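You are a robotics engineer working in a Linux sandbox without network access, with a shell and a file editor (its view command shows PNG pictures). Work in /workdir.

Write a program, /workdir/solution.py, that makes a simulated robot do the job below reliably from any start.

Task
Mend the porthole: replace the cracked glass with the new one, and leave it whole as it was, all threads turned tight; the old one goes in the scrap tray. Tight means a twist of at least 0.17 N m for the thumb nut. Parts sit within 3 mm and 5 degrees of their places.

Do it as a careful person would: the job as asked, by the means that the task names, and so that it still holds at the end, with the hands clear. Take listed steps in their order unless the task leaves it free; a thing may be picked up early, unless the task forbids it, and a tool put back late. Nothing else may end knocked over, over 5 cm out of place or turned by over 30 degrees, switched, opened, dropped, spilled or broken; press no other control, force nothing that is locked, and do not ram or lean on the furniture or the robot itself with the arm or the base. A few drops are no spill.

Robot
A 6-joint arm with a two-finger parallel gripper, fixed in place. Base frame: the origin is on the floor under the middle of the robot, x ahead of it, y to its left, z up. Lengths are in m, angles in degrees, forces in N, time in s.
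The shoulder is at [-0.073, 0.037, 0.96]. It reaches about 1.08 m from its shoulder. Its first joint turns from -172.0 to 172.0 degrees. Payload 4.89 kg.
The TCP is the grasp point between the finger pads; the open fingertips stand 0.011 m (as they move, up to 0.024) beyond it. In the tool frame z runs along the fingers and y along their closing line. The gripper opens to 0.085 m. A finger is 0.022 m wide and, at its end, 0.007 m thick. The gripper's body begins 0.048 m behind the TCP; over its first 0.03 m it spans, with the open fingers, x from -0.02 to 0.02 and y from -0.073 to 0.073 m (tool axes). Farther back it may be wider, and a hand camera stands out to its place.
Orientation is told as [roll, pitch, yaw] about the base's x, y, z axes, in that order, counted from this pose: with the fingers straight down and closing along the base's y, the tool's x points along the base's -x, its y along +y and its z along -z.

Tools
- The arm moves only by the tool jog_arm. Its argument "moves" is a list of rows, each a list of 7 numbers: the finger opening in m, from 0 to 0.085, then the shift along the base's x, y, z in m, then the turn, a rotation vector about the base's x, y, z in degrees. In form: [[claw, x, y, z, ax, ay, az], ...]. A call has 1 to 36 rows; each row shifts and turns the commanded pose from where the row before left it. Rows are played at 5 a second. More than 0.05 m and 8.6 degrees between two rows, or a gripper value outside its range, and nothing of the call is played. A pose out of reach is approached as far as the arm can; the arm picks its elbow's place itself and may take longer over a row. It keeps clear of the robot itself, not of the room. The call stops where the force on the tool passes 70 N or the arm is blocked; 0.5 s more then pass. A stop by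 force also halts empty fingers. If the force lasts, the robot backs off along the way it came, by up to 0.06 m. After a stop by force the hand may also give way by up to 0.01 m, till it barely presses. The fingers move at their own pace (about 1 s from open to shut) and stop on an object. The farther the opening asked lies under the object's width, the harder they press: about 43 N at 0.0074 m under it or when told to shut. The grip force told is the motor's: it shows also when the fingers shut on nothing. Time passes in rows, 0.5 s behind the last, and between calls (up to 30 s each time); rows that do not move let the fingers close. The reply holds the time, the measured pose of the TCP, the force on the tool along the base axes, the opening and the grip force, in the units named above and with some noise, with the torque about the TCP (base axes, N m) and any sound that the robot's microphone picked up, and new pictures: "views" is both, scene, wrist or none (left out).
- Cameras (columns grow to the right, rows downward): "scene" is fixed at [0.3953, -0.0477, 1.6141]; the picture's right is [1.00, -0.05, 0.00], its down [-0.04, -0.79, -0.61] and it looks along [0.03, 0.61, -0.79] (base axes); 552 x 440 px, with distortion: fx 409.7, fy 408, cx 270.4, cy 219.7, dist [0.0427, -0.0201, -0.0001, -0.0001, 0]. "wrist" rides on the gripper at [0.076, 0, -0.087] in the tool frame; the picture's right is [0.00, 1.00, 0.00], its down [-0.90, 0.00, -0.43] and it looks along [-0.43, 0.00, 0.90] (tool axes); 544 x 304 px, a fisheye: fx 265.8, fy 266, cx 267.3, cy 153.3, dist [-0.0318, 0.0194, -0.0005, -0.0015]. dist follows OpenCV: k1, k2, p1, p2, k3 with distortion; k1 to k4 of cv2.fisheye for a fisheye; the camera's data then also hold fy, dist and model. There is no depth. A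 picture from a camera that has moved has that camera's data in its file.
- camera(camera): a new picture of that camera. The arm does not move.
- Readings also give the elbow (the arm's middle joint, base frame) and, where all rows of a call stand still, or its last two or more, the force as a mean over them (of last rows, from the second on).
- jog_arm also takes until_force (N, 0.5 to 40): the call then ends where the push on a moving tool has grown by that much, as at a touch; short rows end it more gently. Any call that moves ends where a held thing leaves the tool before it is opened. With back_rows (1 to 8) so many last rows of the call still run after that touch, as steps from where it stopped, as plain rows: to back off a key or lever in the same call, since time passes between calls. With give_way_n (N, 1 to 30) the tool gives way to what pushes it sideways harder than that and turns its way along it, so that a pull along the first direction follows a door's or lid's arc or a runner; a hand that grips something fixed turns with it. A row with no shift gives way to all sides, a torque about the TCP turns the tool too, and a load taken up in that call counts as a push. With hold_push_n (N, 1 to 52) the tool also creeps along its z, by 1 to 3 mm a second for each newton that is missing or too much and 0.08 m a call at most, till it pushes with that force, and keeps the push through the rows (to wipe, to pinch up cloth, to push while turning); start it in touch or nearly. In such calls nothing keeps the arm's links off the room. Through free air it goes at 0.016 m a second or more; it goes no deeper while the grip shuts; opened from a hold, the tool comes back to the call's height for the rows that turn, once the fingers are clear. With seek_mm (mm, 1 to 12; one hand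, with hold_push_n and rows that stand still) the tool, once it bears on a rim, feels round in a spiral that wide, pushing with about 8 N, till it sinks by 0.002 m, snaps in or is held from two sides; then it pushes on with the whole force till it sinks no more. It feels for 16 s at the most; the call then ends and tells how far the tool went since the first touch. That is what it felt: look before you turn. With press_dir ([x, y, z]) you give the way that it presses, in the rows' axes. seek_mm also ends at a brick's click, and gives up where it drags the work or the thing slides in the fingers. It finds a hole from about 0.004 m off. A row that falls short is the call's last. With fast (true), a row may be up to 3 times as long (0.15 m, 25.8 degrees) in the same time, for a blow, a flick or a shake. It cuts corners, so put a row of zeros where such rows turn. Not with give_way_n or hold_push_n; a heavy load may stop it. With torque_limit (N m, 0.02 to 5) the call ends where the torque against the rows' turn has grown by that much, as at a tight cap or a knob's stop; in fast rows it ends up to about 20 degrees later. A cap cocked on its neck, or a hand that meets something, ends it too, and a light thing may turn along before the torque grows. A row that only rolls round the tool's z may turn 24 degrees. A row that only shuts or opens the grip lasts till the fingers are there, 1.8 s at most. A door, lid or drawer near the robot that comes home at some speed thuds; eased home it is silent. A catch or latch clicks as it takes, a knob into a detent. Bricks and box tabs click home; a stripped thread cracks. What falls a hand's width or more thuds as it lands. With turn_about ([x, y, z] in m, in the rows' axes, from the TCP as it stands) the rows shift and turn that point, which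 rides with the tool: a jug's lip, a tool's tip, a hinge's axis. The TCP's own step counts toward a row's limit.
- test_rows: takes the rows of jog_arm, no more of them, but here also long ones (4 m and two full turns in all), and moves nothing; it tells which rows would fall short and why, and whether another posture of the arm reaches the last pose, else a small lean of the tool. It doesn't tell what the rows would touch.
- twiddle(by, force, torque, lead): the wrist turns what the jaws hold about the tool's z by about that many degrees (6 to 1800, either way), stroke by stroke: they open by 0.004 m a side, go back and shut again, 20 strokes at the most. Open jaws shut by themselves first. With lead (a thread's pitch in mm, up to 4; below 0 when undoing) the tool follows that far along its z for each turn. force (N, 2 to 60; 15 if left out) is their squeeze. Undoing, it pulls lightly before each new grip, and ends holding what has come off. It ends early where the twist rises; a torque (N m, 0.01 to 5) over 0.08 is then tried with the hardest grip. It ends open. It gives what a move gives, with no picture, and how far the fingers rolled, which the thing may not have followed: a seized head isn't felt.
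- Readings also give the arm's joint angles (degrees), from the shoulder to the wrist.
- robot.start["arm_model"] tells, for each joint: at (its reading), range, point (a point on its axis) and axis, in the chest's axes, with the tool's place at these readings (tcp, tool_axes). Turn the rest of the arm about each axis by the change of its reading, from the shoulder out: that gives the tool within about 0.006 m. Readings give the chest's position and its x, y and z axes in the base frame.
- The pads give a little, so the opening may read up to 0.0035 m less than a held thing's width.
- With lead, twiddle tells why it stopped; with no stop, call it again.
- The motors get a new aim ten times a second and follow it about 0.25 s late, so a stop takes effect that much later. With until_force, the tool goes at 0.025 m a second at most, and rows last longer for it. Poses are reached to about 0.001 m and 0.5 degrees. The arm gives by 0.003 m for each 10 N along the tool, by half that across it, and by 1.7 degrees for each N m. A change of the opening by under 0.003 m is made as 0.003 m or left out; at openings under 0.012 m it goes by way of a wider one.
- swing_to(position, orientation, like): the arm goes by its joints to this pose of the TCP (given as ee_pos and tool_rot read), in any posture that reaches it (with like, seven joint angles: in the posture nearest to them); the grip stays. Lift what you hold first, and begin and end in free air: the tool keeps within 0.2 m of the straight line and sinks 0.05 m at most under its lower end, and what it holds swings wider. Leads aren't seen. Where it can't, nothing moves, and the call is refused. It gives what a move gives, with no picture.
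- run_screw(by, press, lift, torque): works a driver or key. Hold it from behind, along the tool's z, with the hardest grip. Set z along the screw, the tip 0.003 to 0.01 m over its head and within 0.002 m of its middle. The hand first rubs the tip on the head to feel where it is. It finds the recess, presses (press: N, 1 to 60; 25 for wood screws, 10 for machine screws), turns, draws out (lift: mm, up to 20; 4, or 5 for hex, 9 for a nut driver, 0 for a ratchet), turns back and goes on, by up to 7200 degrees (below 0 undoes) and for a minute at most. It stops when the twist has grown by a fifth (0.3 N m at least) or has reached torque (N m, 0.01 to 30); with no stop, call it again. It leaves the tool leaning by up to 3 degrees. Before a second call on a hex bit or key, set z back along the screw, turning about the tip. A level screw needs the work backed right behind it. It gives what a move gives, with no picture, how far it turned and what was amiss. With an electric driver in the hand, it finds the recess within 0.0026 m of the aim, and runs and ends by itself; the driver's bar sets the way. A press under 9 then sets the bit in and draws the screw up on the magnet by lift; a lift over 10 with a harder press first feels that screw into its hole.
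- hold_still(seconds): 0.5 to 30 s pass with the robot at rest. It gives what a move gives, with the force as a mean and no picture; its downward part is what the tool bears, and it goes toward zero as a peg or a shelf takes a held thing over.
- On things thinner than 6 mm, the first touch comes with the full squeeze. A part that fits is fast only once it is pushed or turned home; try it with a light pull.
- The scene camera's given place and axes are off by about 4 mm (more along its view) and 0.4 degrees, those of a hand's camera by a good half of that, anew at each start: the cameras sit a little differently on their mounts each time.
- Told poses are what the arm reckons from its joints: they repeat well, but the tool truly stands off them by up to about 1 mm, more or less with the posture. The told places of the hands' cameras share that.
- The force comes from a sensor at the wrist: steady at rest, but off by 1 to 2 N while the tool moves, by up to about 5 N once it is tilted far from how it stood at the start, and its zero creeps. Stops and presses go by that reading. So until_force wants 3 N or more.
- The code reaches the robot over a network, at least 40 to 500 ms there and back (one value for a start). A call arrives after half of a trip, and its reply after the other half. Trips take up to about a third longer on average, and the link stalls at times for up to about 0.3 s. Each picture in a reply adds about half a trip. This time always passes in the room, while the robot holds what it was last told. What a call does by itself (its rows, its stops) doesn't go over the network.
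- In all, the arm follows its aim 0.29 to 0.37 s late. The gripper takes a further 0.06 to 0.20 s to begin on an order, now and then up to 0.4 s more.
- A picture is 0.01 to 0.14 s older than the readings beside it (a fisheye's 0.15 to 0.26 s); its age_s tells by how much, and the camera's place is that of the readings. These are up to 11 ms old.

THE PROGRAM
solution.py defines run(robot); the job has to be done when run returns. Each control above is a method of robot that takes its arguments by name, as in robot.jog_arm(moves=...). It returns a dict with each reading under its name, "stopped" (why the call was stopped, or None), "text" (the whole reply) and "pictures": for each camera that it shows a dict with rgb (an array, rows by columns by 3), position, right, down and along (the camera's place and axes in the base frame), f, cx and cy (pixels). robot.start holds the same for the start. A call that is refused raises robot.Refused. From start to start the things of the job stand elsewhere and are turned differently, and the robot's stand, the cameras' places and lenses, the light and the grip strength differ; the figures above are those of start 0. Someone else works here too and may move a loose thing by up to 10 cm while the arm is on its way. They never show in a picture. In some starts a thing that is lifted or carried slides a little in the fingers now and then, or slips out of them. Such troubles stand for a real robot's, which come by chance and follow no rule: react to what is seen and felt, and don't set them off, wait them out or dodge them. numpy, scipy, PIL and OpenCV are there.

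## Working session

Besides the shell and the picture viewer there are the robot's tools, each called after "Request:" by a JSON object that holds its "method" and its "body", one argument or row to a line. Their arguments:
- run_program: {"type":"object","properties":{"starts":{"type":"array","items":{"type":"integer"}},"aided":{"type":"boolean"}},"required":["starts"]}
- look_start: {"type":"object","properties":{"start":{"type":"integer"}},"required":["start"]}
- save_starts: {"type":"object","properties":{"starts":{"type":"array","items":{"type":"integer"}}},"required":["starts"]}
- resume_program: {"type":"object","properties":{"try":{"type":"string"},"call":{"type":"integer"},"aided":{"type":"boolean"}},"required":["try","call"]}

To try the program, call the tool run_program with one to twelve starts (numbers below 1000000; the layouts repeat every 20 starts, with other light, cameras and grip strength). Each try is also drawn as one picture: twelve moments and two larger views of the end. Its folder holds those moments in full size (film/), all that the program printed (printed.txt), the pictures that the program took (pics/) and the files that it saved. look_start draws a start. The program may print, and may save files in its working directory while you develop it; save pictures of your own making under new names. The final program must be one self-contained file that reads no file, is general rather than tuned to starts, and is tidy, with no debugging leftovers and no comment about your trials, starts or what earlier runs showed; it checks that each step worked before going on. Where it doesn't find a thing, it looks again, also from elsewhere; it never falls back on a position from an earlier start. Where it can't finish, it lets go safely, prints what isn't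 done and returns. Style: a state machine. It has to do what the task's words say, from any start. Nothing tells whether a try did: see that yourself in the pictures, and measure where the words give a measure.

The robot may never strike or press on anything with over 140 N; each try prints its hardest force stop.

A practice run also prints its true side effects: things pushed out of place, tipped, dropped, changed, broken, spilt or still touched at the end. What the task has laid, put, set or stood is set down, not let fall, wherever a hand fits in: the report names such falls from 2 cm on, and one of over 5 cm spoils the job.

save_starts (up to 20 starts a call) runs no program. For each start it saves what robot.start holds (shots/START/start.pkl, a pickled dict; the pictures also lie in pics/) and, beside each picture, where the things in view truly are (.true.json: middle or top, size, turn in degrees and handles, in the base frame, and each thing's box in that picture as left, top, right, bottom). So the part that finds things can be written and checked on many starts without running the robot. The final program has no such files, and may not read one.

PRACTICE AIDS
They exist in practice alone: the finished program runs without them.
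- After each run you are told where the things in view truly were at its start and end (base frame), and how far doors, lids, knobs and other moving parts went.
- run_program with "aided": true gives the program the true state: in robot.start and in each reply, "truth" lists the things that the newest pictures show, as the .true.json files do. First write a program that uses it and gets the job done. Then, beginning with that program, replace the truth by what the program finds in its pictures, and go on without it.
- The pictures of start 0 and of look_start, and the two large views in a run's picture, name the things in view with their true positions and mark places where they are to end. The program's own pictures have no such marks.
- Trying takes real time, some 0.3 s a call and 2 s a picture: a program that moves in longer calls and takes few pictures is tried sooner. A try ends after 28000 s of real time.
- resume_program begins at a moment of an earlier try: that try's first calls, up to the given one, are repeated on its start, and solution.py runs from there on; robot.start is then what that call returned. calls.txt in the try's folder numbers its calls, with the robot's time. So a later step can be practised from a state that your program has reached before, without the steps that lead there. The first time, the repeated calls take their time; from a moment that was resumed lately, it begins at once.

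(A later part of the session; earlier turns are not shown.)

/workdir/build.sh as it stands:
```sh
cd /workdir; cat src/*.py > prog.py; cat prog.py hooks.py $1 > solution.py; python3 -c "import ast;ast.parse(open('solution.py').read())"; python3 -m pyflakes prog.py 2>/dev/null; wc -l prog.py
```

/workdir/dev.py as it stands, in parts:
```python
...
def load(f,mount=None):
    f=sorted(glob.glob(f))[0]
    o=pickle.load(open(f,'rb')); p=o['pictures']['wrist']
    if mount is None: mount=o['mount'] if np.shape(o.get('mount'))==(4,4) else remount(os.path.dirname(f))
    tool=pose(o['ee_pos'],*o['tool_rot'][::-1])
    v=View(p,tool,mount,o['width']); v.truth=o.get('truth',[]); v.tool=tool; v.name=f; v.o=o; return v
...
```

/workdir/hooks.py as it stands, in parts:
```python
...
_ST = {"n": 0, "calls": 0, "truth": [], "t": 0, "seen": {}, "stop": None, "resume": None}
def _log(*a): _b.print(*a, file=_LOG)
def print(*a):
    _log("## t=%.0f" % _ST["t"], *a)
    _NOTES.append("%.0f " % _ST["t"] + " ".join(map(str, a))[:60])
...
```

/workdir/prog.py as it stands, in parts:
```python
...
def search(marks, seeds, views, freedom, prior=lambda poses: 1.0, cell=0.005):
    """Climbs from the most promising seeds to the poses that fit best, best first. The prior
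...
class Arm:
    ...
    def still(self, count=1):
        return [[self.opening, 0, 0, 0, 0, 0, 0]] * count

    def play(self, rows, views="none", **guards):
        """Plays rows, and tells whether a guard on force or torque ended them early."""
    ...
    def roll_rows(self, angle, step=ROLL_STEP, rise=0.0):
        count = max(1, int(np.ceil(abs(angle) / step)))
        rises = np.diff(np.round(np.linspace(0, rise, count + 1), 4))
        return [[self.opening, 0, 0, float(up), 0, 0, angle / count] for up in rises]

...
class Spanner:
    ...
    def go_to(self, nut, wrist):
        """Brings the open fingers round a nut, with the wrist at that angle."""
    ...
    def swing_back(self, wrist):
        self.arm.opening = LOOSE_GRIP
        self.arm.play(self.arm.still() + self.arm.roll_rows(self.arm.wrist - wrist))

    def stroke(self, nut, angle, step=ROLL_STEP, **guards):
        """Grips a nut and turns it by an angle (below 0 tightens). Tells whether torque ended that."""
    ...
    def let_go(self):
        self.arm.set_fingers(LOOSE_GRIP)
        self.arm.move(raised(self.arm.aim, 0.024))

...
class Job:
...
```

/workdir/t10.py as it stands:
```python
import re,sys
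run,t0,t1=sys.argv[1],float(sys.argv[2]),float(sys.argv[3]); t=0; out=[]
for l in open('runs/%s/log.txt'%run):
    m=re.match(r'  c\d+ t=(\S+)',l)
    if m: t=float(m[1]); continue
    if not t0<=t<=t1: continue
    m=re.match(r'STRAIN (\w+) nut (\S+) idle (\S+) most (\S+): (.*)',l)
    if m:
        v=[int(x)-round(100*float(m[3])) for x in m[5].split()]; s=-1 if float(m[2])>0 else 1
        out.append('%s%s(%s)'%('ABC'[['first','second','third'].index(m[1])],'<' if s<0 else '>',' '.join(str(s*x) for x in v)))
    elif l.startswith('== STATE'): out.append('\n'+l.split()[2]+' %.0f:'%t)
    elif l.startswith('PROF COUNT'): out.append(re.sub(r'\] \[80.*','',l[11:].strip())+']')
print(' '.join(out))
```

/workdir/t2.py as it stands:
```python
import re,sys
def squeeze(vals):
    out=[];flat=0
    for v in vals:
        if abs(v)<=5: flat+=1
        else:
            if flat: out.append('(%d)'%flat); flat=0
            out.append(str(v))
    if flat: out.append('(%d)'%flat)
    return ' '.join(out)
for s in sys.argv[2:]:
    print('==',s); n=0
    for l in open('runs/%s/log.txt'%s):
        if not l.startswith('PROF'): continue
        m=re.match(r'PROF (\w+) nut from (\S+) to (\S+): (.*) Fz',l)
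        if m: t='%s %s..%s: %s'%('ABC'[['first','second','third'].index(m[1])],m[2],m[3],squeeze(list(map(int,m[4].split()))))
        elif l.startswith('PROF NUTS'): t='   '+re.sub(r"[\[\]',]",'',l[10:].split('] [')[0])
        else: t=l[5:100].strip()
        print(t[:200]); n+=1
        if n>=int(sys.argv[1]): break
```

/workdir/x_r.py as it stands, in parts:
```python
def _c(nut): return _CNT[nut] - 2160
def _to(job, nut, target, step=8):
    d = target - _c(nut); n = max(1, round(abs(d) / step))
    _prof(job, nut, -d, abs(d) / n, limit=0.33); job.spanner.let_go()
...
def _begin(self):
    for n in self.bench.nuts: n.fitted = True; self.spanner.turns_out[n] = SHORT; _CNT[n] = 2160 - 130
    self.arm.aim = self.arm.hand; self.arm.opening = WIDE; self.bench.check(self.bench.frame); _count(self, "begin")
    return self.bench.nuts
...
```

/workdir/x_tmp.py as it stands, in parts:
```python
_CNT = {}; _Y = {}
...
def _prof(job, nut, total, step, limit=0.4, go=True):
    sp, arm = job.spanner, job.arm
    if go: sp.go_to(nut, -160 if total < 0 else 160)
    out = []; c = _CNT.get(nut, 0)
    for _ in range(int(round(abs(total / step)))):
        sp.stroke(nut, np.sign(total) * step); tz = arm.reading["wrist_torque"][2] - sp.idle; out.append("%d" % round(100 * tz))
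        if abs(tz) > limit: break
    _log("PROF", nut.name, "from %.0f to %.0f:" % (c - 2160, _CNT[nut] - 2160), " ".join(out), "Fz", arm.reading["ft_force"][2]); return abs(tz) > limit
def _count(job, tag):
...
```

```bash
cd /workdir && cat > x_r1.py <<'EOF'
def _watch(job, nut, upto):
    arm, sp = job.arm, job.spanner; sp.go_to(nut, -160); out = []; last = None
    while _c(nut) < upto:
        sp.stroke(nut, -8); arm.play(arm.still(), views="both")
        now = {t["name"][-6:]: (round(1000 * t["centre"][2]), t["tilt"]) for t in _ST["truth"] if t["name"] in ("porthole guard", "porthole bezel", "porthole gasket")}
        now["n"] = round(1000 * min([t for t in _ST["truth"] if t["name"] == "thumb nut"], key=lambda t: np.linalg.norm(np.array(t["centre"]) - nut.where[:3, 3]))["centre"][2])
        if now != last: _log("PROF W", nut.name[:3], round(_c(nut)), *now.values())
        last = now
    sp.let_go()
def _fn(self):
    A, B, C = _begin(self)
    _log("PROF", [t for t in _ST["truth"] if "glass" in t["name"]])
    for n in (A, B, C): _to(self, n, -330, 24)
    for n in (A, B, C): _to(self, n, -110, 24); _watch(self, n, 130); _to(self, n, -160, 24); _to(self, n, -330, 24)
_fn.__name__ = "fit_nuts"; Job.fit_nuts = _fn
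EOF
cat x_head.py x_r.py x_r1.py > x_tmp.py; bash build.sh x_tmp.py 2>/dev/null; python3 - <<'EOF'
import pickle,glob
o=pickle.load(open('/workdir/runs/032_start489/001.pkl','rb'))
for f in sorted(glob.glob('/workdir/runs/032_start489/0[01]?.pkl')):
    o=pickle.load(open(f,'rb'))
    g=[t for t in o['truth'] if 'glass' in t['name']]
    if len(g)==2: print(g); break
EOF
```

```text
1861 prog.py
[{'name': 'glass', 'centre': [0.626, 0.318, 0.758], 'size': [0.052, 0.052, 0.016], 'yaw': 102.0, 'tilt': 0, 'foot_top_z': [0.75, 0.766]}, {'name': 'cracked glass', 'centre': [0.623, 0.471, 0.776], 'size': [0.052, 0.052, 0.016], 'yaw': -100.0, 'tilt': 0, 'foot_top_z': [0.768, 0.784]}]
```

Request:
{"method": "resume_program", "body": {
  "try": "032_start489",
  "call": 271,
  "aided": true
}}

```text
start 489: the program ran to its end; ended at 1298 s after 374 calls; force stops 0; side effects: none; picture: runs/035_start489/film.png
truly, at the start (base frame, m): porthole frame middle [0.623, 0.471, 0.774], turned -100.0 degrees; glass middle [0.626, 0.318, 0.758], turned 102.0 degrees; porthole gasket middle [0.623, 0.471, 0.783], turned -100.0 degrees; porthole bezel middle [0.634, 0.468, 0.792], turned -100.0 degrees; porthole guard middle [0.634, 0.468, 0.806], turned -100.0 degrees; thumb nut middle [0.669, 0.462, 0.807], turned -100.0 degrees; thumb nut middle [0.607, 0.515, 0.807], turned -100.0 degrees; thumb nut middle [0.592, 0.435, 0.807], turned -100.0 degrees; cracked glass middle [0.623, 0.471, 0.776], turned -100.0 degrees; scrap top [0.591, 0.675, 0.744], turned -83.0 degrees
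truly, at the end (base frame, m): porthole frame middle [0.622, 0.47, 0.774], turned -101.0 degrees; glass middle [0.622, 0.47, 0.776], turned 91.0 degrees; porthole gasket middle [0.622, 0.471, 0.784], turned -101.0 degrees; porthole bezel middle [0.634, 0.469, 0.792], turned -101.0 degrees; porthole guard middle [0.634, 0.468, 0.807], turned -101.0 degrees; thumb nut middle [0.668, 0.462, 0.808], turned 94.0 degrees; thumb nut middle [0.606, 0.515, 0.809], turned -43.0 degrees; thumb nut middle [0.591, 0.435, 0.809], turned -47.0 degrees; cracked glass middle [0.591, 0.676, 0.752], turned 6.0 degrees; scrap top [0.591, 0.675, 0.744], turned -83.0 degrees; porthole parts board middle [0.665, 0.236, 0.745], turned -90.0 degrees; scrap tray middle [0.591, 0.675, 0.756], turned -83.0 degrees; leaflet middle [0.918, 0.49, 0.873], turned -89.0 degrees; white plug middle [0.596, 0.085, 0.746], turned -90.0 degrees; white plug middle [0.596, 0.055, 0.746], turned -90.0 degrees; white lead middle [0.698, 0.07, 0.743]
cpu 4 1 notes; 1295 Done: the porthole has its new glass and is tight; the old g
```

```bash
cd /workdir && grep "^PROF W" runs/035_start489/log.txt | cut -c6-150
```

```text
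W fir -102 (783, 0) (792, 0) (806, 0) 808
W fir -6 (783, 0) (792, 0) (806, 0) 807
W fir 18 (784, 0) (792, 0) (806, 0) 807
W fir 42 (784, 0) (792, 0) (807, 0) 807
W fir 58 (784, 0) (792, 1) (807, 1) 807
W fir 74 (784, 1) (792, 1) (807, 1) 807
W sec -103 (783, 0) (792, 0) (807, 0) 808
W thi -103 (783, 0) (792, 0) (807, 0) 808
```

```bash
cd /workdir && python3 - <<'EOF'
import re
out=[]
for l in open('runs/035_start489/log.txt'):
    if l.startswith('PROF'): 
        if out: print('  Tz', ' '.join(out)); out=[]
        print(l.strip()[:140])
    m=re.match(r'  c\d+ t=(\S+) n=(\d+) .*F \[(.*?)\] Tz (\S+) w (\S+) (\S+) q7 (\S+)',l)
    if m and float(m[5])<0.028: out.append('%d'%round(100*float(m[4])))
EOF
```

```text
PROF COUNT begin [-130, -130, -130] [808, 808, 808] [('gasket', 783, 0), (' bezel', 792, 0), (' guard', 806, 0)] t=867
PROF [{'name': 'glass', 'centre': [0.622, 0.47, 0.776], 'size': [0.052, 0.052, 0.016], 'yaw': 91.0, 'tilt': 0, 'foot_top_z': [0.768, 0.784]}
  Tz 0 -1 -4 -2 -1 1 1 2
PROF first nut from -130 to -330: 0 -2 -4 -2 -2 0 0 2 Fz 0.1
  Tz 2 1 -4 1 -1 2 0 -1
PROF second nut from -130 to -330: 1 0 -5 0 -2 1 -1 -2 Fz 0.2
  Tz -2 -1 -2 -2 -1 -1 -1 -2
PROF third nut from -130 to -330: -3 -2 -3 -3 -2 -2 -2 -3 Fz 0.0
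  Tz 2 1 2 4 3 7 5 3 2
PROF first nut from -330 to -110: 1 0 1 3 2 6 4 2 1 Fz 1.7
  Tz 2 3
PROF W fir -102 (783, 0) (792, 0) (806, 0) 808
  Tz 4 1 4 1 4 3 6 5 4 -1 3 0 4 3 4 2 3 4 2 2 2 1 4 4
PROF W fir -6 (783, 0) (792, 0) (806, 0) 807
  Tz 6 4 7 5 6 3
PROF W fir 18 (784, 0) (792, 0) (806, 0) 807
  Tz 3 1 3 2 6 3
PROF W fir 42 (784, 0) (792, 0) (807, 0) 807
  Tz 6 2 5 3
PROF W fir 58 (784, 0) (792, 1) (807, 1) 807
  Tz 6 2 4 2
PROF W fir 74 (784, 1) (792, 1) (807, 1) 807
  Tz 6 4 2 1 3 2 3 0 4 2 3 2 6 4 6 4 0 2 -2 -1 -2 -1 -1 -1 -2 -2 -1 0
PROF first nut from 137 to -160: -2 0 -4 -3 -4 -3 -3 -3 -4 -4 -3 -2 Fz -0.7
  Tz 1 -2 -3 -3 -1 -2 -3
PROF first nut from -160 to -330: -1 -4 -5 -5 -3 -4 -5 Fz -0.3
  Tz 1 3 -1 2 2 4 2 15 40
PROF second nut from -330 to -111: -1 1 -3 0 0 2 0 13 38 Fz -0.4
  Tz 23 18
PROF W sec -103 (783, 0) (792, 0) (807, 0) 808
  Tz 41 26 27 18 18 12 27 16 36 21 23 16 14 8 35 25 33 21 26 19 8 2 33 25 32 19 24 18 11 5 38 24 33 20 20 12 16 12 43 30 30 23 19 12 19 15 37 30 26 17 15 8 22 16 41 33 27 18 14 11 -13 0 0 1 1 0 -2 2 3 -1 -2 -3
PROF second nut from 133 to -160: -15 -2 -2 -1 -1 -2 -4 0 1 -3 -4 -5 Fz -0.4
  Tz 4 0 -1 2 0 -1 0
PROF second nut from -160 to -330: 2 -2 -3 0 -2 -3 -2 Fz -0.1
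  Tz 4 1 0 2 4 4 5 14 28
PROF third nut from -330 to -111: 3 0 -1 1 3 3 4 13 27 Fz 0.6
  Tz 14 4
PROF W thi -103 (783, 0) (792, 0) (807, 0) 808
  Tz 36 21 34 29 27 15 16 12 26 17 33 20 24 15 13 6 30 21 34 23 24 16 7 1 36 24 32 26 20 14 10 4 42 26 33 18 19 8 15 6 43 22 26 12 16 0 21 18 37 24 27 13 17 6 29 22 37 23 25 15 -2 -19 -2 -1 2 -2 1 0 0 1 3 0
PROF third nut from 132 to -160: -3 -20 -3 -2 1 -3 0 -1 -1 0 2 -1 Fz 0.5
  Tz 4 3 1 1 -2 2 1
PROF third nut from -160 to -330: 3 2 0 0 -3 1 0 Fz -0.1
```

```bash
cd /workdir && cat > x_r1.py <<'EOF'
def _probe(job, nut, span, step=6):
    hit = _prof(job, nut, -span, step, limit=0.3)
    if hit: _prof(job, nut, 45, 5, go=False, limit=9); _prof(job, nut, -70, 5, go=False, limit=0.3)
    job.spanner.let_go()
def _fn(self):
    A, B, C = _begin(self)
    for n in (B, C): _to(self, n, -330, 24)
    _to(self, A, 137, 24); _to(self, A, -160, 24); _count(self, "tilted")
    for n in (B, C): _to(self, n, -190, 24); _probe(self, n, 240)
    _count(self, "BC")
    _probe(self, A, 312, 8); _count(self, "A")
    for n in (B, C): _probe(self, n, 60, 5)
    _count(self, "end")
_fn.__name__ = "fit_nuts"; Job.fit_nuts = _fn
EOF
cat x_head.py x_r.py x_r1.py > x_tmp.py; bash build.sh x_tmp.py 2>/dev/null
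```

```text
1861 prog.py
```

Request:
{"method": "resume_program", "body": {
  "try": "032_start489",
  "call": 271,
  "aided": true
}}

```text
start 489: the program ran to its end; ended at 1322 s after 373 calls; force stops 0; side effects: none; picture: runs/036_start489/film.png
truly, at the start (base frame, m): porthole frame middle [0.623, 0.471, 0.774], turned -100.0 degrees; glass middle [0.626, 0.318, 0.758], turned 102.0 degrees; porthole gasket middle [0.623, 0.471, 0.783], turned -100.0 degrees; porthole bezel middle [0.634, 0.468, 0.792], turned -100.0 degrees; porthole guard middle [0.634, 0.468, 0.806], turned -100.0 degrees; thumb nut middle [0.669, 0.462, 0.807], turned -100.0 degrees; thumb nut middle [0.607, 0.515, 0.807], turned -100.0 degrees; thumb nut middle [0.592, 0.435, 0.807], turned -100.0 degrees; cracked glass middle [0.623, 0.471, 0.776], turned -100.0 degrees; scrap top [0.591, 0.675, 0.744], turned -83.0 degrees
truly, at the end (base frame, m): porthole frame middle [0.622, 0.47, 0.774], turned -101.0 degrees; glass middle [0.622, 0.471, 0.776], turned 91.0 degrees; porthole gasket middle [0.622, 0.471, 0.783], turned -101.0 degrees; porthole bezel middle [0.634, 0.469, 0.792], turned -101.0 degrees; porthole guard middle [0.634, 0.468, 0.806], turned -100.0 degrees; thumb nut middle [0.668, 0.462, 0.807], turned 81.0 degrees; thumb nut middle [0.606, 0.515, 0.807], turned 99.0 degrees; thumb nut middle [0.591, 0.435, 0.808], turned -170.0 degrees; cracked glass middle [0.591, 0.676, 0.752], turned 6.0 degrees; scrap top [0.591, 0.675, 0.744], turned -83.0 degrees; scrap tray middle [0.591, 0.675, 0.756], turned -83.0 degrees; leaflet middle [0.918, 0.49, 0.873], turned -89.0 degrees; porthole parts board middle [0.665, 0.236,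 0.745], turned -90.0 degrees; duster middle [0.698, 0.819, 0.76], its own corners [[0.58, 0.824, 0.741], [0.701, 0.878, 0.741], [0.81, 0.739, 0.765], [0.778, 0.833, 0.758]], 21% lying open
cpu 4 3 notes; 1318 Not done: fit nuts, tighten nuts, retighten nuts, test nuts
```

```bash
cd /workdir && python3 t2.py 40 036_start489 | cut -c1-150
```

```text
== 036_start489
COUNT begin [-130, -130, -130] [808, 808, 808] [('gasket', 783, 0), (' bezel', 792, 0), (' guar
B -130..-330: (8)
C -130..-330: (8)
A -130..137: (11)
A 137..-160: (12)
COUNT tilted [-161, -331, -330] [808, 808, 808] [('gasket', 784, 0), (' bezel', 792, 0), (' gua
B -331..-190: (6)
B -190..-130: (6) 6 7 11 34
B -130..-175: -6 -11 -6 (6)
B -175..-130: (6) 11 25 35
C -330..-190: (3) 17 (1) 13
C -190..-185: 32
COUNT begin [-161, -132, -216] [808, 808, 808] [('gasket', 783, 0), (' bezel', 792, 0), (' guar
B -132..-330: (8)
C -216..-330: (5)
A -161..137: (12)
A 137..-160: (12)
COUNT tilted [-161, -331, -330] [808, 808, 808] [('gasket', 784, 0), (' bezel', 792, 0), (' gua
B -331..-190: (6)
B -190..50: (29) 6 (9) 7
C -330..-190: (5) 7
C -190..-47: (6) 8 14 15 (5) 13 24 14 6 (4) 23 36
C -47..-90: (1) -7 -9 (1) -7 (1) -14 -26 -33
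C -90..-47: (3) 6 (2) 12 21 34
COUNT BC [-161, 42, -54] [808, 807, 808] [('gasket', 783, 0), (' bezel', 792, 0), (' guard', 80
A -161..54: (14) 10 (4) 8 22 26 7 10 14 21 38
A 54..10: -17 -13 -14 -11 -9 -6 -7 -13 -19
A 10..54: (1) 9 13 14 13 18 17 18 37
COUNT A [45, 40, -61] [807, 807, 808] [('gasket', 783, 0), (' bezel', 792, 0), (' guard', 806,
B 40..59: 11 (1) 19 33
```

```bash
cd /workdir && for r in 027_start380 027_start383 027_start386 027_start394; do echo == $r; python3 t10.py $r 0 2500 | grep -E "^(tighten|test|retighten)" | sed -E 's/([ABC]>\((-?[0-5] ){6}-?[0-5]\) )+/.. /g' | cut -c1-520; done
```

```text
== 027_start380
tighten_nuts 865: .. C>(4 8 2 2 2 4 4) A>(2 2 3 1 3 5 16) B>(3 5 9 7 10 12 19) C>(6 8 24 9 29 45) A>(3 3 6 7 9 10 12) B>(35) A>(16 37) stalled [51, 12, -11] 
test_nuts 1093: A>(33) A<(13 14 14 4 8 4) A>(7 11 16 14 43) B>(24 53) B<(18 16 11 11 10 8) B>(9 13 16 20 19 48) C>(34) C<(6 6 2 3 4 3) C>(4 3 5 3 5 46) B<(6 15 4 10 7 9 5) C<(3 4 6 4 4 3 8) A>(24 18 24 24 29 33) B>(4 15 17 24) C>(2 7 4 7) before [79, -3, -25] 
tighten_nuts 1234: A>(18 35) B>(25 28 23 14 16 30) C>(-3 6 24 11 29 44) stalled [80, 9, -10] 
test_nuts 1277: A>(23 36) A<(21) A>(40) B>(33) B<(25) B>(47) C>(34) C<(9 3 3 7 5 2) C>(3 3 6 6 8 46) A<(30 44 34 30 21 15 52) B<(6 5 11 8 7 6 13) C>(33) A>(14 27 31) B>(3 7 15 14) before [70, -4, -11] 
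tighten_nuts 1394: A>(18 15 27 39) B>(1 21 22 26 16 25 44) C>(35) stalled [72, 11, -9] 
test_nuts 1436: A>(23 17 18 37) A<(37) A>(42) B>(31) B<(25) B>(34) C>(36) C<(5 7 6 5 6 3) C>(3 4 7 5 11 46) A<(-1 14 34 31 23 43 46) B<(13 4 14 10 8 7 5) C>(33) A>(9 28 30 37) B>(4 10 13 16) before [74, -4, -10] 
tighten_nuts 1555: A>(8 22 13 32) B>(2 23 28 26 17 22 42) C>(38) stalled [74, 11, -7] 
test_nuts 1596: A>(12 22 8 31) A<(33) A>(37) B>(29 49) B<(16 23) B>(38) C>(36) C<(11 5 4 4 6 5) C>(3 5 7 7 14 52) A<(2 14 34 28 21 44 44) B<(14 16 13 12 9 5 3) C>(40) A>(15 28 32) B>(4 11 14 15) before [70, -3, -9] 
tighten_nuts 1717: A>(14 12 29 42) B>(18 19 31) C>(14 11 21 27 34) stalled [73, 11, 15] 
test_nuts 1758: A>(30) A<(28) A>(29 21 15 37) B>(36) B<(23) B>(45) C>(22 32) C<(20) C>(42) DONE [73, 11, 24]
== 027_start383
tighten_nuts 1039: .. A>(3 3 2 5 6 2 2) .. C>(4 9 2 3 3 3 3) A>(2 1 3 3 3 6 12) B>(4 21 28 1 9 8 10) C>(6 7 13 24 35) A>(15 2 4 5 5 10 8) A>(5 13 15 20 35) stalled [52, 7, -8] 
test_nuts 1256: A>(24 17 7 22 40) A<(17 13 9 9 7 5) A>(7 8 12 16 19 38) B>(21 22 27 32) B<(26) B>(33) C>(20 21 13 22 38) C<(8 6 4 4 3 3) C>(4 4 5 6 10 43) B<(4 15 25 19 16 10 12) C<(4 2 3 3 5 2 2) A>(24 17 7 21 34) B>(13 16 19 22) C>(2 4 3 3) before [53, 19, -22] 
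tighten_nuts 1397: A>(26 20 12 19 32) B>(6 7 27 31) C>(5 6 15 29 43) stalled [54, 22, -8] 
test_nuts 1440: A>(16 27 18 13 25 32) A<(27) A>(33) B>(18 21 13 32) B<(27) B>(36) C>(22 22 9 30 38) C<(6 3 2 3 1 1) C>(6 7 6 8 9 41) A<(22 36 32 25 18 6 23) B<(18 15 28 22 16 14 11) C>(22 19 11 28 16 15 17) A>(26 31) B>(17 25 29 29) before [67, 19, 6] 
tighten_nuts 1574: A>(18 41) B>(19 11 21 34) C>(22 25 30 37) stalled [68, 20, 20] 
test_nuts 1612: A>(23 41) A<(24) A>(39) B>(23 14 19 38) B<(32) B>(39) C>(12 17 18 36) C<(27) C>(37) DONE [67, 20, 20]
== 027_start386
tighten_nuts 972: .. B>(3 4 5 6 8 9 9) C>(4 8 10 11 16 18 37) .. B>(17 21 25 20 12 14 26) .. A>(3 3 1 5 8 1 4) A>(3 3 3 3 9 25 29) stalled [248, 23, 8] 
test_nuts 1323: A>(25 25 19 6 28 43) A<(2 1 2 2 2 2) A>(4 4 4 4 17 37) B>(19 39) B<(24) B>(33) C>(15 29 32) C<(20) C>(35) B<(9 24 17 6 23 29 24) C<(9 20 17 16 14 10 11) A>(26 6 3 2 2 3 4) B>(10 26 31) C>(9 14 19 22) before [281, 31, 2] 
tighten_nuts 1466: A>(6 31) B>(4 17 34) C>(15 27 19 13 20 35) stalled [288, 32, 8] 
test_nuts 1509: A>(10 29 35) A<(3 3 2 3 3 3) A>(2 2 1 2 7 35) B>(13 11 34) B<(30) B>(34) C>(19 39) C<(25) C>(36) B<(16 16 9 28 34 30 22) C<(7 14 18 12 11 10 11) A>(9 25 41) B>(16 26 24 27) C>(8 18 21 25) before [292, 35, 2] 
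tighten_nuts 1647: A>(11 24 42) B>(6 12 19 33) C>(25 24 18 7 25 38) stalled [293, 36, 8] 
test_nuts 1693: A>(6 21 36) A<(4 3 2 2 2 1) A>(3 2 2 4 3 37) B>(8 12 16 36) B<(27) B>(35) C>(10 31) C<(21) C>(42) B<(5 9 28 39 29 24 18) C<(20 20 25 20 13 16 11) A>(8 18 36) B>(11 7 23 34) C>(7 17 18 21) before [294, 36, 2] 
tighten_nuts 1830: A>(9 19 29 2 10 9 13) B>(11 13 17 36) C>(11 26 19 7 25 29 30) stalled [317, 36, 14] 
test_nuts 1883: A>(8 20 21 27 29 35) A<(16 20) A>(30) B>(8 14 16 36) B<(27) B>(32) C>(15 39) C<(27) C>(39) DONE [337, 35, 16]
== 027_start394
```

```bash
cd /workdir && cat > t11.py <<'EOF'
import re,glob,pickle,numpy as np
for d in sorted(glob.glob('runs/02[789]_*')):
    L=open(d+'/log.txt').read().split('\n'); rows=[]
    for i,l in enumerate(L):
        if l.startswith('PROF COUNT stalled'):
            c=eval(re.search(r'\[.*?\]',l)[0])
            pic=[int(x.split()[1]) for x in L[max(0,i-12):i] if x.startswith('  pic')][-1]
            tr=pickle.load(open('%s/%03d.pkl'%(d,pic),'rb'))['truth']
            fr=[t for t in tr if t['name']=='porthole frame'][0]; g=[t for t in tr if t['name']=='porthole guard'][0]
            ns=[t for t in tr if t['name']=='thumb nut']
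            ns=sorted(ns,key=lambda t:(np.degrees(np.arctan2(t['centre'][1]-fr['centre'][1],t['centre'][0]-fr['centre'][0]))-fr['yaw']-90+60)%360)
            if len(ns)!=3: break
            back={}
            for x in L[i:i+400]:
                m=re.match(r'STRAIN (\w+) nut 30 idle \S+ most (\S+):',x)
                if m and m[1] not in back: back[m[1]]=float(m[2])
                if x.startswith('PROF COUNT') and x is not l: break
            print(d[-3:],c,'yaw-guard-120k mod45',[int((n['yaw']-g['yaw']-120*k)%45) for k,n in enumerate(ns)],[back.get(k) for k in('first','second','third')]); break
EOF
python3 t11.py
```

```text
380 [51, 12, -11] yaw-guard-120k mod45 [42, 42, 44] [0.14, 0.18, 0.06]
381 [17, -1, 12] yaw-guard-120k mod45 [42, 41, 42] [0.32, 0.1, 0.14]
383 [52, 7, -8] yaw-guard-120k mod45 [42, 18, 42] [0.17, 0.26, 0.08]
384 [53, 5, -6] yaw-guard-120k mod45 [41, 23, 42] [0.14, 0.3, 0.08]
385 [57, 29, -10] yaw-guard-120k mod45 [2, 12, 3] [0.2, 0.21, 0.08]
386 [248, 23, 8] yaw-guard-120k mod45 [0, 26, 42] [0.02, 0.24, 0.2]
388 [29, 23, 20] yaw-guard-120k mod45 [43, 0, 42] [0.09, 0.25, 0.19]
391 [61, 38, -8] yaw-guard-120k mod45 [44, 42, 43] [0.16, 0.22, 0.09]
396 [11, 24, 16] yaw-guard-120k mod45 [43, 6, 42] [0.14, 0.24, 0.22]
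397 [43, 21, -17] yaw-guard-120k mod45 [43, 41, 42] [0.07, 0.18, 0.05]
398 [49, 8, 7] yaw-guard-120k mod45 [43, 42, 0] [0.14, 0.14, 0.13]
421 [68, 213, 39] yaw-guard-120k mod45 [42, 1, 9] [0.26, 0.03, None]
423 [301, 68, -99] yaw-guard-120k mod45 [36, 8, 17] [0.19, None, None]
428 [58, 34, 19] yaw-guard-120k mod45 [43, 43, 2] [0.2, None, None]
430 [64, 24, -6] yaw-guard-120k mod45 [43, 43, 2] [0.2, 0.19, None]
434 [34, 34, -1] yaw-guard-120k mod45 [42, 44, 42] [0.08, None, None]
435 [69, 39, -6] yaw-guard-120k mod45 [40, 42, 2] [0.26, 0.26, 0.07]
436 [58, 34, 37] yaw-guard-120k mod45 [44, 42, 42] [0.2, None, None]
438 [59, 44, 20] yaw-guard-120k mod45 [43, 42, 43] [0.14, None, None]
439 [57, 29, 38] yaw-guard-120k mod45 [44, 42, 43] [0.19, None, None]
```

```bash
cd /workdir && cat > x_exp12.py <<'EOF'
def _peak(job, nut, deeper, step, squeeze):
    sp, arm = job.spanner, job.arm
    nut.grip = (0, 0, 0.031 - deeper); nut.squeeze = squeeze; out = []; best = 0
    for limit in (0.35, 0.42, 0.5, 0.6, 0.7, 0.85):
        if not out: sp.go_to(nut, -150)
        else: sp.swing_back(-150)
        arm.opening = squeeze; arm.play(arm.still(4))
        hit = arm.play(arm.roll_rows(-72, step), torque_limit=limit); out.append(int(hit)); grip = arm.reading["grip_force"]
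        if not hit: break
        best = limit
    sp.let_go(); _log("PROF peak deeper %.0f step %d squeeze %.0f: %.2f grip %.0f" % (1000 * deeper, step, 1000 * squeeze, best, grip))
def _ft(self):
    A = self.bench.nuts[0]
    for deeper, step, squeeze in ((0, 6, 0.016), (0, 24, 0.016), (0.0035, 6, 0.016), (0.0035, 24, 0.016), (0.0035, 24, 0.0), (-0.002, 24, 0.016)):
        _peak(self, A, deeper, min(step, 23.8), squeeze)
    for deeper in (0, 0.0035):
        A.grip = (0, 0, 0.031 - deeper); A.squeeze = 0.016; _CNT[A] = 2160
        _prof(self, A, -66, 3, limit=9); self.spanner.let_go()
_ft.__name__ = "find_tray"; Job.find_tray = _ft
TIME_LIMIT = 400
EOF
cat x_head.py x_exp12.py > x_tmp.py; bash build.sh x_tmp.py 2>/dev/null; for s in 480 481 482 486 487 489 490 491 492 493 495 499; do echo -n "$s: "; grep -E "w 0.024[0-9] " runs/032_start$s/log.txt | sed -E 's/.* w 0.024[0-9] ([0-9.]+) .*/\1/' | sort -n | awk '{a[NR]=$1} END {printf "%s  ", a[int(NR*0.7)]}'; done
```

```text
1861 prog.py
480: 37.2  481: 42.0  482: 35.0  486: 41.1  487: 36.2  489: 33.2  490: 43.0  491: 35.2  492: 33.3  493: 43.1  495: 29.4  499: 38.1  
```

Request:
{"method": "run_program", "body": {
  "starts": [489,480,481],
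  "aided": true
}}

```text
start 489: the program ran to its end; ended at 197 s after 132 calls; force stops 0; side effects: none; picture: runs/037_start489/film.png
truly, at the start (base frame, m): porthole frame middle [0.623, 0.471, 0.774], turned -100.0 degrees; glass middle [0.626, 0.318, 0.758], turned 102.0 degrees; porthole gasket middle [0.623, 0.471, 0.783], turned -100.0 degrees; porthole bezel middle [0.634, 0.468, 0.792], turned -100.0 degrees; porthole guard middle [0.634, 0.468, 0.806], turned -100.0 degrees; thumb nut middle [0.669, 0.462, 0.807], turned -100.0 degrees; thumb nut middle [0.607, 0.515, 0.807], turned -100.0 degrees; thumb nut middle [0.592, 0.435, 0.807], turned -100.0 degrees; cracked glass middle [0.623, 0.471, 0.776], turned -100.0 degrees; scrap top [0.591, 0.675, 0.744], turned -83.0 degrees
truly, at the end (base frame, m): porthole frame middle [0.623, 0.471, 0.774], turned -100.0 degrees; glass middle [0.626, 0.318, 0.758], turned 102.0 degrees; porthole gasket middle [0.622, 0.471, 0.783], turned -100.0 degrees; porthole bezel middle [0.634, 0.469, 0.792], turned -100.0 degrees; porthole guard middle [0.634, 0.469, 0.806], turned -100.0 degrees; thumb nut middle [0.669, 0.462, 0.807], turned -100.0 degrees; thumb nut middle [0.607, 0.515, 0.807], turned -100.0 degrees; thumb nut middle [0.592, 0.435, 0.807], turned -100.0 degrees; cracked glass middle [0.622, 0.471, 0.776], turned -100.0 degrees; scrap top [0.591, 0.675, 0.744], turned -83.0 degrees; leaflet middle [0.918, 0.49, 0.873], turned -89.0 degrees; scrap tray middle [0.591, 0.675, 0.756], turned -83.0 degrees; porthole parts board middle [0.665, 0.236, 0.745], turned -90.0 degrees; duster middle [0.698, 0.819, 0.76], its own corners [[0.58, 0.824, 0.741], [0.701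, 0.878, 0.741], [0.81, 0.739, 0.765], [0.778, 0.833, 0.758]], 21% lying open; white plug middle [0.596, 0.085, 0.746], turned -90.0 degrees; white lead middle [0.698, 0.07, 0.743]
cpu 4 1 notes; 194 Done: the porthole has its new glass and is tight; the old g

start 480: the program ran to its end; ended at 231 s after 129 calls; force stops 0; side effects: none; picture: runs/037_start480/film.png
truly, at the start (base frame, m): porthole frame middle [0.502, 0.466, 0.774], turned -97.0 degrees; glass middle [0.572, 0.324, 0.758], turned -171.0 degrees; porthole gasket middle [0.502, 0.466, 0.783], turned -97.0 degrees; porthole bezel middle [0.514, 0.464, 0.792], turned -97.0 degrees; porthole guard middle [0.514, 0.464, 0.806], turned -97.0 degrees; thumb nut middle [0.549, 0.46, 0.807], turned -97.0 degrees; thumb nut middle [0.484, 0.509, 0.807], turned -97.0 degrees; thumb nut middle [0.474, 0.428, 0.807], turned -97.0 degrees; cracked glass middle [0.502, 0.466, 0.776], turned -97.0 degrees; scrap top [0.535, 0.66, 0.744], turned -78.0 degrees; porthole parts board middle [0.618, 0.229, 0.745], turned -93.0 degrees; white plug middle [0.546, 0.085, 0.746], turned -90.0 degrees; white plug middle [0.546, 0.055, 0.746], turned -90.0 degrees; red plug middle [0.548, 0.025, 0.746], turned -90.0 degrees; white lead middle [0.648, 0.07, 0.743]; red plug middle [0.548, -0.005, 0.746], turned -90.0 degrees
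truly, at the end (base frame, m): porthole frame middle [0.502, 0.466, 0.774], turned -97.0 degrees; glass middle [0.572, 0.324, 0.758], turned -171.0 degrees; porthole gasket middle [0.502, 0.466, 0.783], turned -97.0 degrees; porthole bezel middle [0.514, 0.464, 0.792], turned -97.0 degrees; porthole guard middle [0.514, 0.464, 0.806], turned -97.0 degrees; thumb nut middle [0.549, 0.46, 0.807], turned -97.0 degrees; thumb nut middle [0.484, 0.509, 0.807], turned -97.0 degrees; thumb nut middle [0.474, 0.428, 0.807], turned -97.0 degrees; cracked glass middle [0.502, 0.466, 0.776], turned -97.0 degrees; scrap top [0.535, 0.66, 0.744], turned -78.0 degrees; scrap tray middle [0.535, 0.66, 0.756], turned -78.0 degrees; porthole parts board middle [0.618, 0.229, 0.745], turned -93.0 degrees; leaflet middle [0.91, 0.479, 0.873], turned -89.0 degrees; duster middle [0.648, 0.819, 0.76], its own corners [[0.53, 0.824, 0.741], [0.651, 0.878, 0.741], [0.76, 0.739, 0.765], [0.728, 0.833, 0.758]], 21% lying open; white plug middle [0.546, 0.085, 0.746], turned -90.0 degrees
cpu 4 1 notes; 226 Done: the porthole has its new glass and is tight; the old g

start 481: the program ran to its end; ended at 240 s after 147 calls; force stops 0; side effects: none; picture: runs/037_start481/film.png
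truly, at the start (base frame, m): porthole frame middle [0.531, 0.366, 0.774], turned -84.0 degrees; glass middle [0.69, 0.198, 0.758], turned -148.0 degrees; porthole gasket middle [0.531, 0.366, 0.783], turned -84.0 degrees; porthole bezel middle [0.543, 0.367, 0.792], turned -84.0 degrees; porthole guard middle [0.543, 0.367, 0.806], turned -84.0 degrees; thumb nut middle [0.578, 0.371, 0.807], turned -84.0 degrees; thumb nut middle [0.504, 0.405, 0.807], turned -84.0 degrees; thumb nut middle [0.512, 0.324, 0.807], turned -84.0 degrees; cracked glass middle [0.531, 0.366, 0.776], turned -84.0 degrees; scrap top [0.621, 0.577, 0.744], turned -106.0 degrees; porthole parts board middle [0.691, 0.132, 0.745], turned -92.0 degrees
truly, at the end (base frame, m): porthole frame middle [0.531, 0.366, 0.774], turned -85.0 degrees; glass middle [0.69, 0.198, 0.758], turned -148.0 degrees; porthole gasket middle [0.531, 0.366, 0.783], turned -85.0 degrees; porthole bezel middle [0.543, 0.367, 0.792], turned -85.0 degrees; porthole guard middle [0.543, 0.367, 0.806], turned -84.0 degrees; thumb nut middle [0.578, 0.371, 0.807], turned -85.0 degrees; thumb nut middle [0.504, 0.405, 0.807], turned -85.0 degrees; thumb nut middle [0.512, 0.324, 0.807], turned -85.0 degrees; cracked glass middle [0.531, 0.366, 0.776], turned -85.0 degrees; scrap top [0.621, 0.577, 0.744], turned -106.0 degrees; scrap tray middle [0.621, 0.577, 0.756], turned -106.0 degrees; porthole parts board middle [0.691, 0.132, 0.745], turned -92.0 degrees; leaflet middle [0.948, 0.351, 0.873], turned -89.0 degrees; duster middle [0.698, 0.719, 0.76], its own corners [[0.58, 0.724, 0.741], [0.701, 0.778, 0.741], [0.81, 0.639, 0.765], [0.778, 0.733, 0.758]], 21% lying open; white plug middle [0.596, -0.015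, 0.746], turned -90.0 degrees
cpu 4 1 notes; 236 Done: the porthole has its new glass and is tight; the old g
```

```bash
cd /workdir && for s in 489 480 481; do grep "^PROF" runs/037_start$s/log.txt | cut -c6-140; done
```

```text
peak deeper 0 step 6 squeeze 16: 0.42 grip 28
peak deeper 0 step 23 squeeze 16: 0.42 grip 28
peak deeper 4 step 6 squeeze 16: 0.35 grip 34
peak deeper 4 step 23 squeeze 16: 0.35 grip 34
peak deeper 4 step 23 squeeze 0: 0.42 grip 34
peak deeper -2 step 23 squeeze 16: 0.35 grip 34
first nut from 0 to 65: 28 38 39 35 30 24 21 17 12 15 28 42 42 36 30 26 21 18 14 15 27 39 Fz 0.2
first nut from 0 to 65: 26 39 40 33 29 26 20 18 11 17 27 39 41 34 27 24 20 17 11 12 26 37 Fz -0.2
peak deeper 0 step 6 squeeze 16: 0.35 grip 31
peak deeper 0 step 23 squeeze 16: 0.35 grip 31
peak deeper 4 step 6 squeeze 16: 0.42 grip 32
peak deeper 4 step 23 squeeze 16: 0.35 grip 38
peak deeper 4 step 23 squeeze 0: 0.42 grip 38
peak deeper -2 step 23 squeeze 16: 0.35 grip 38
first nut from 0 to 66: 13 30 44 39 32 28 24 19 12 6 17 30 41 37 34 28 21 18 12 6 15 27 Fz 0.2
first nut from 0 to 66: 16 30 42 38 33 30 24 19 13 7 17 30 44 38 35 30 25 21 14 8 17 30 Fz 0.0
peak deeper 0 step 6 squeeze 16: 0.50 grip 43
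peak deeper 0 step 23 squeeze 16: 0.50 grip 42
peak deeper 4 step 6 squeeze 16: 0.42 grip 43
peak deeper 4 step 23 squeeze 16: 0.42 grip 42
peak deeper 4 step 23 squeeze 0: 0.50 grip 43
peak deeper -2 step 23 squeeze 16: 0.35 grip 43
first nut from 0 to 66: 21 15 6 20 34 47 44 39 34 28 19 13 7 19 32 48 41 35 32 27 22 12 Fz 0.8
first nut from 0 to 66: 19 11 -4 20 37 47 43 37 32 26 19 13 7 19 34 48 43 36 32 23 18 12 Fz 0.7
```

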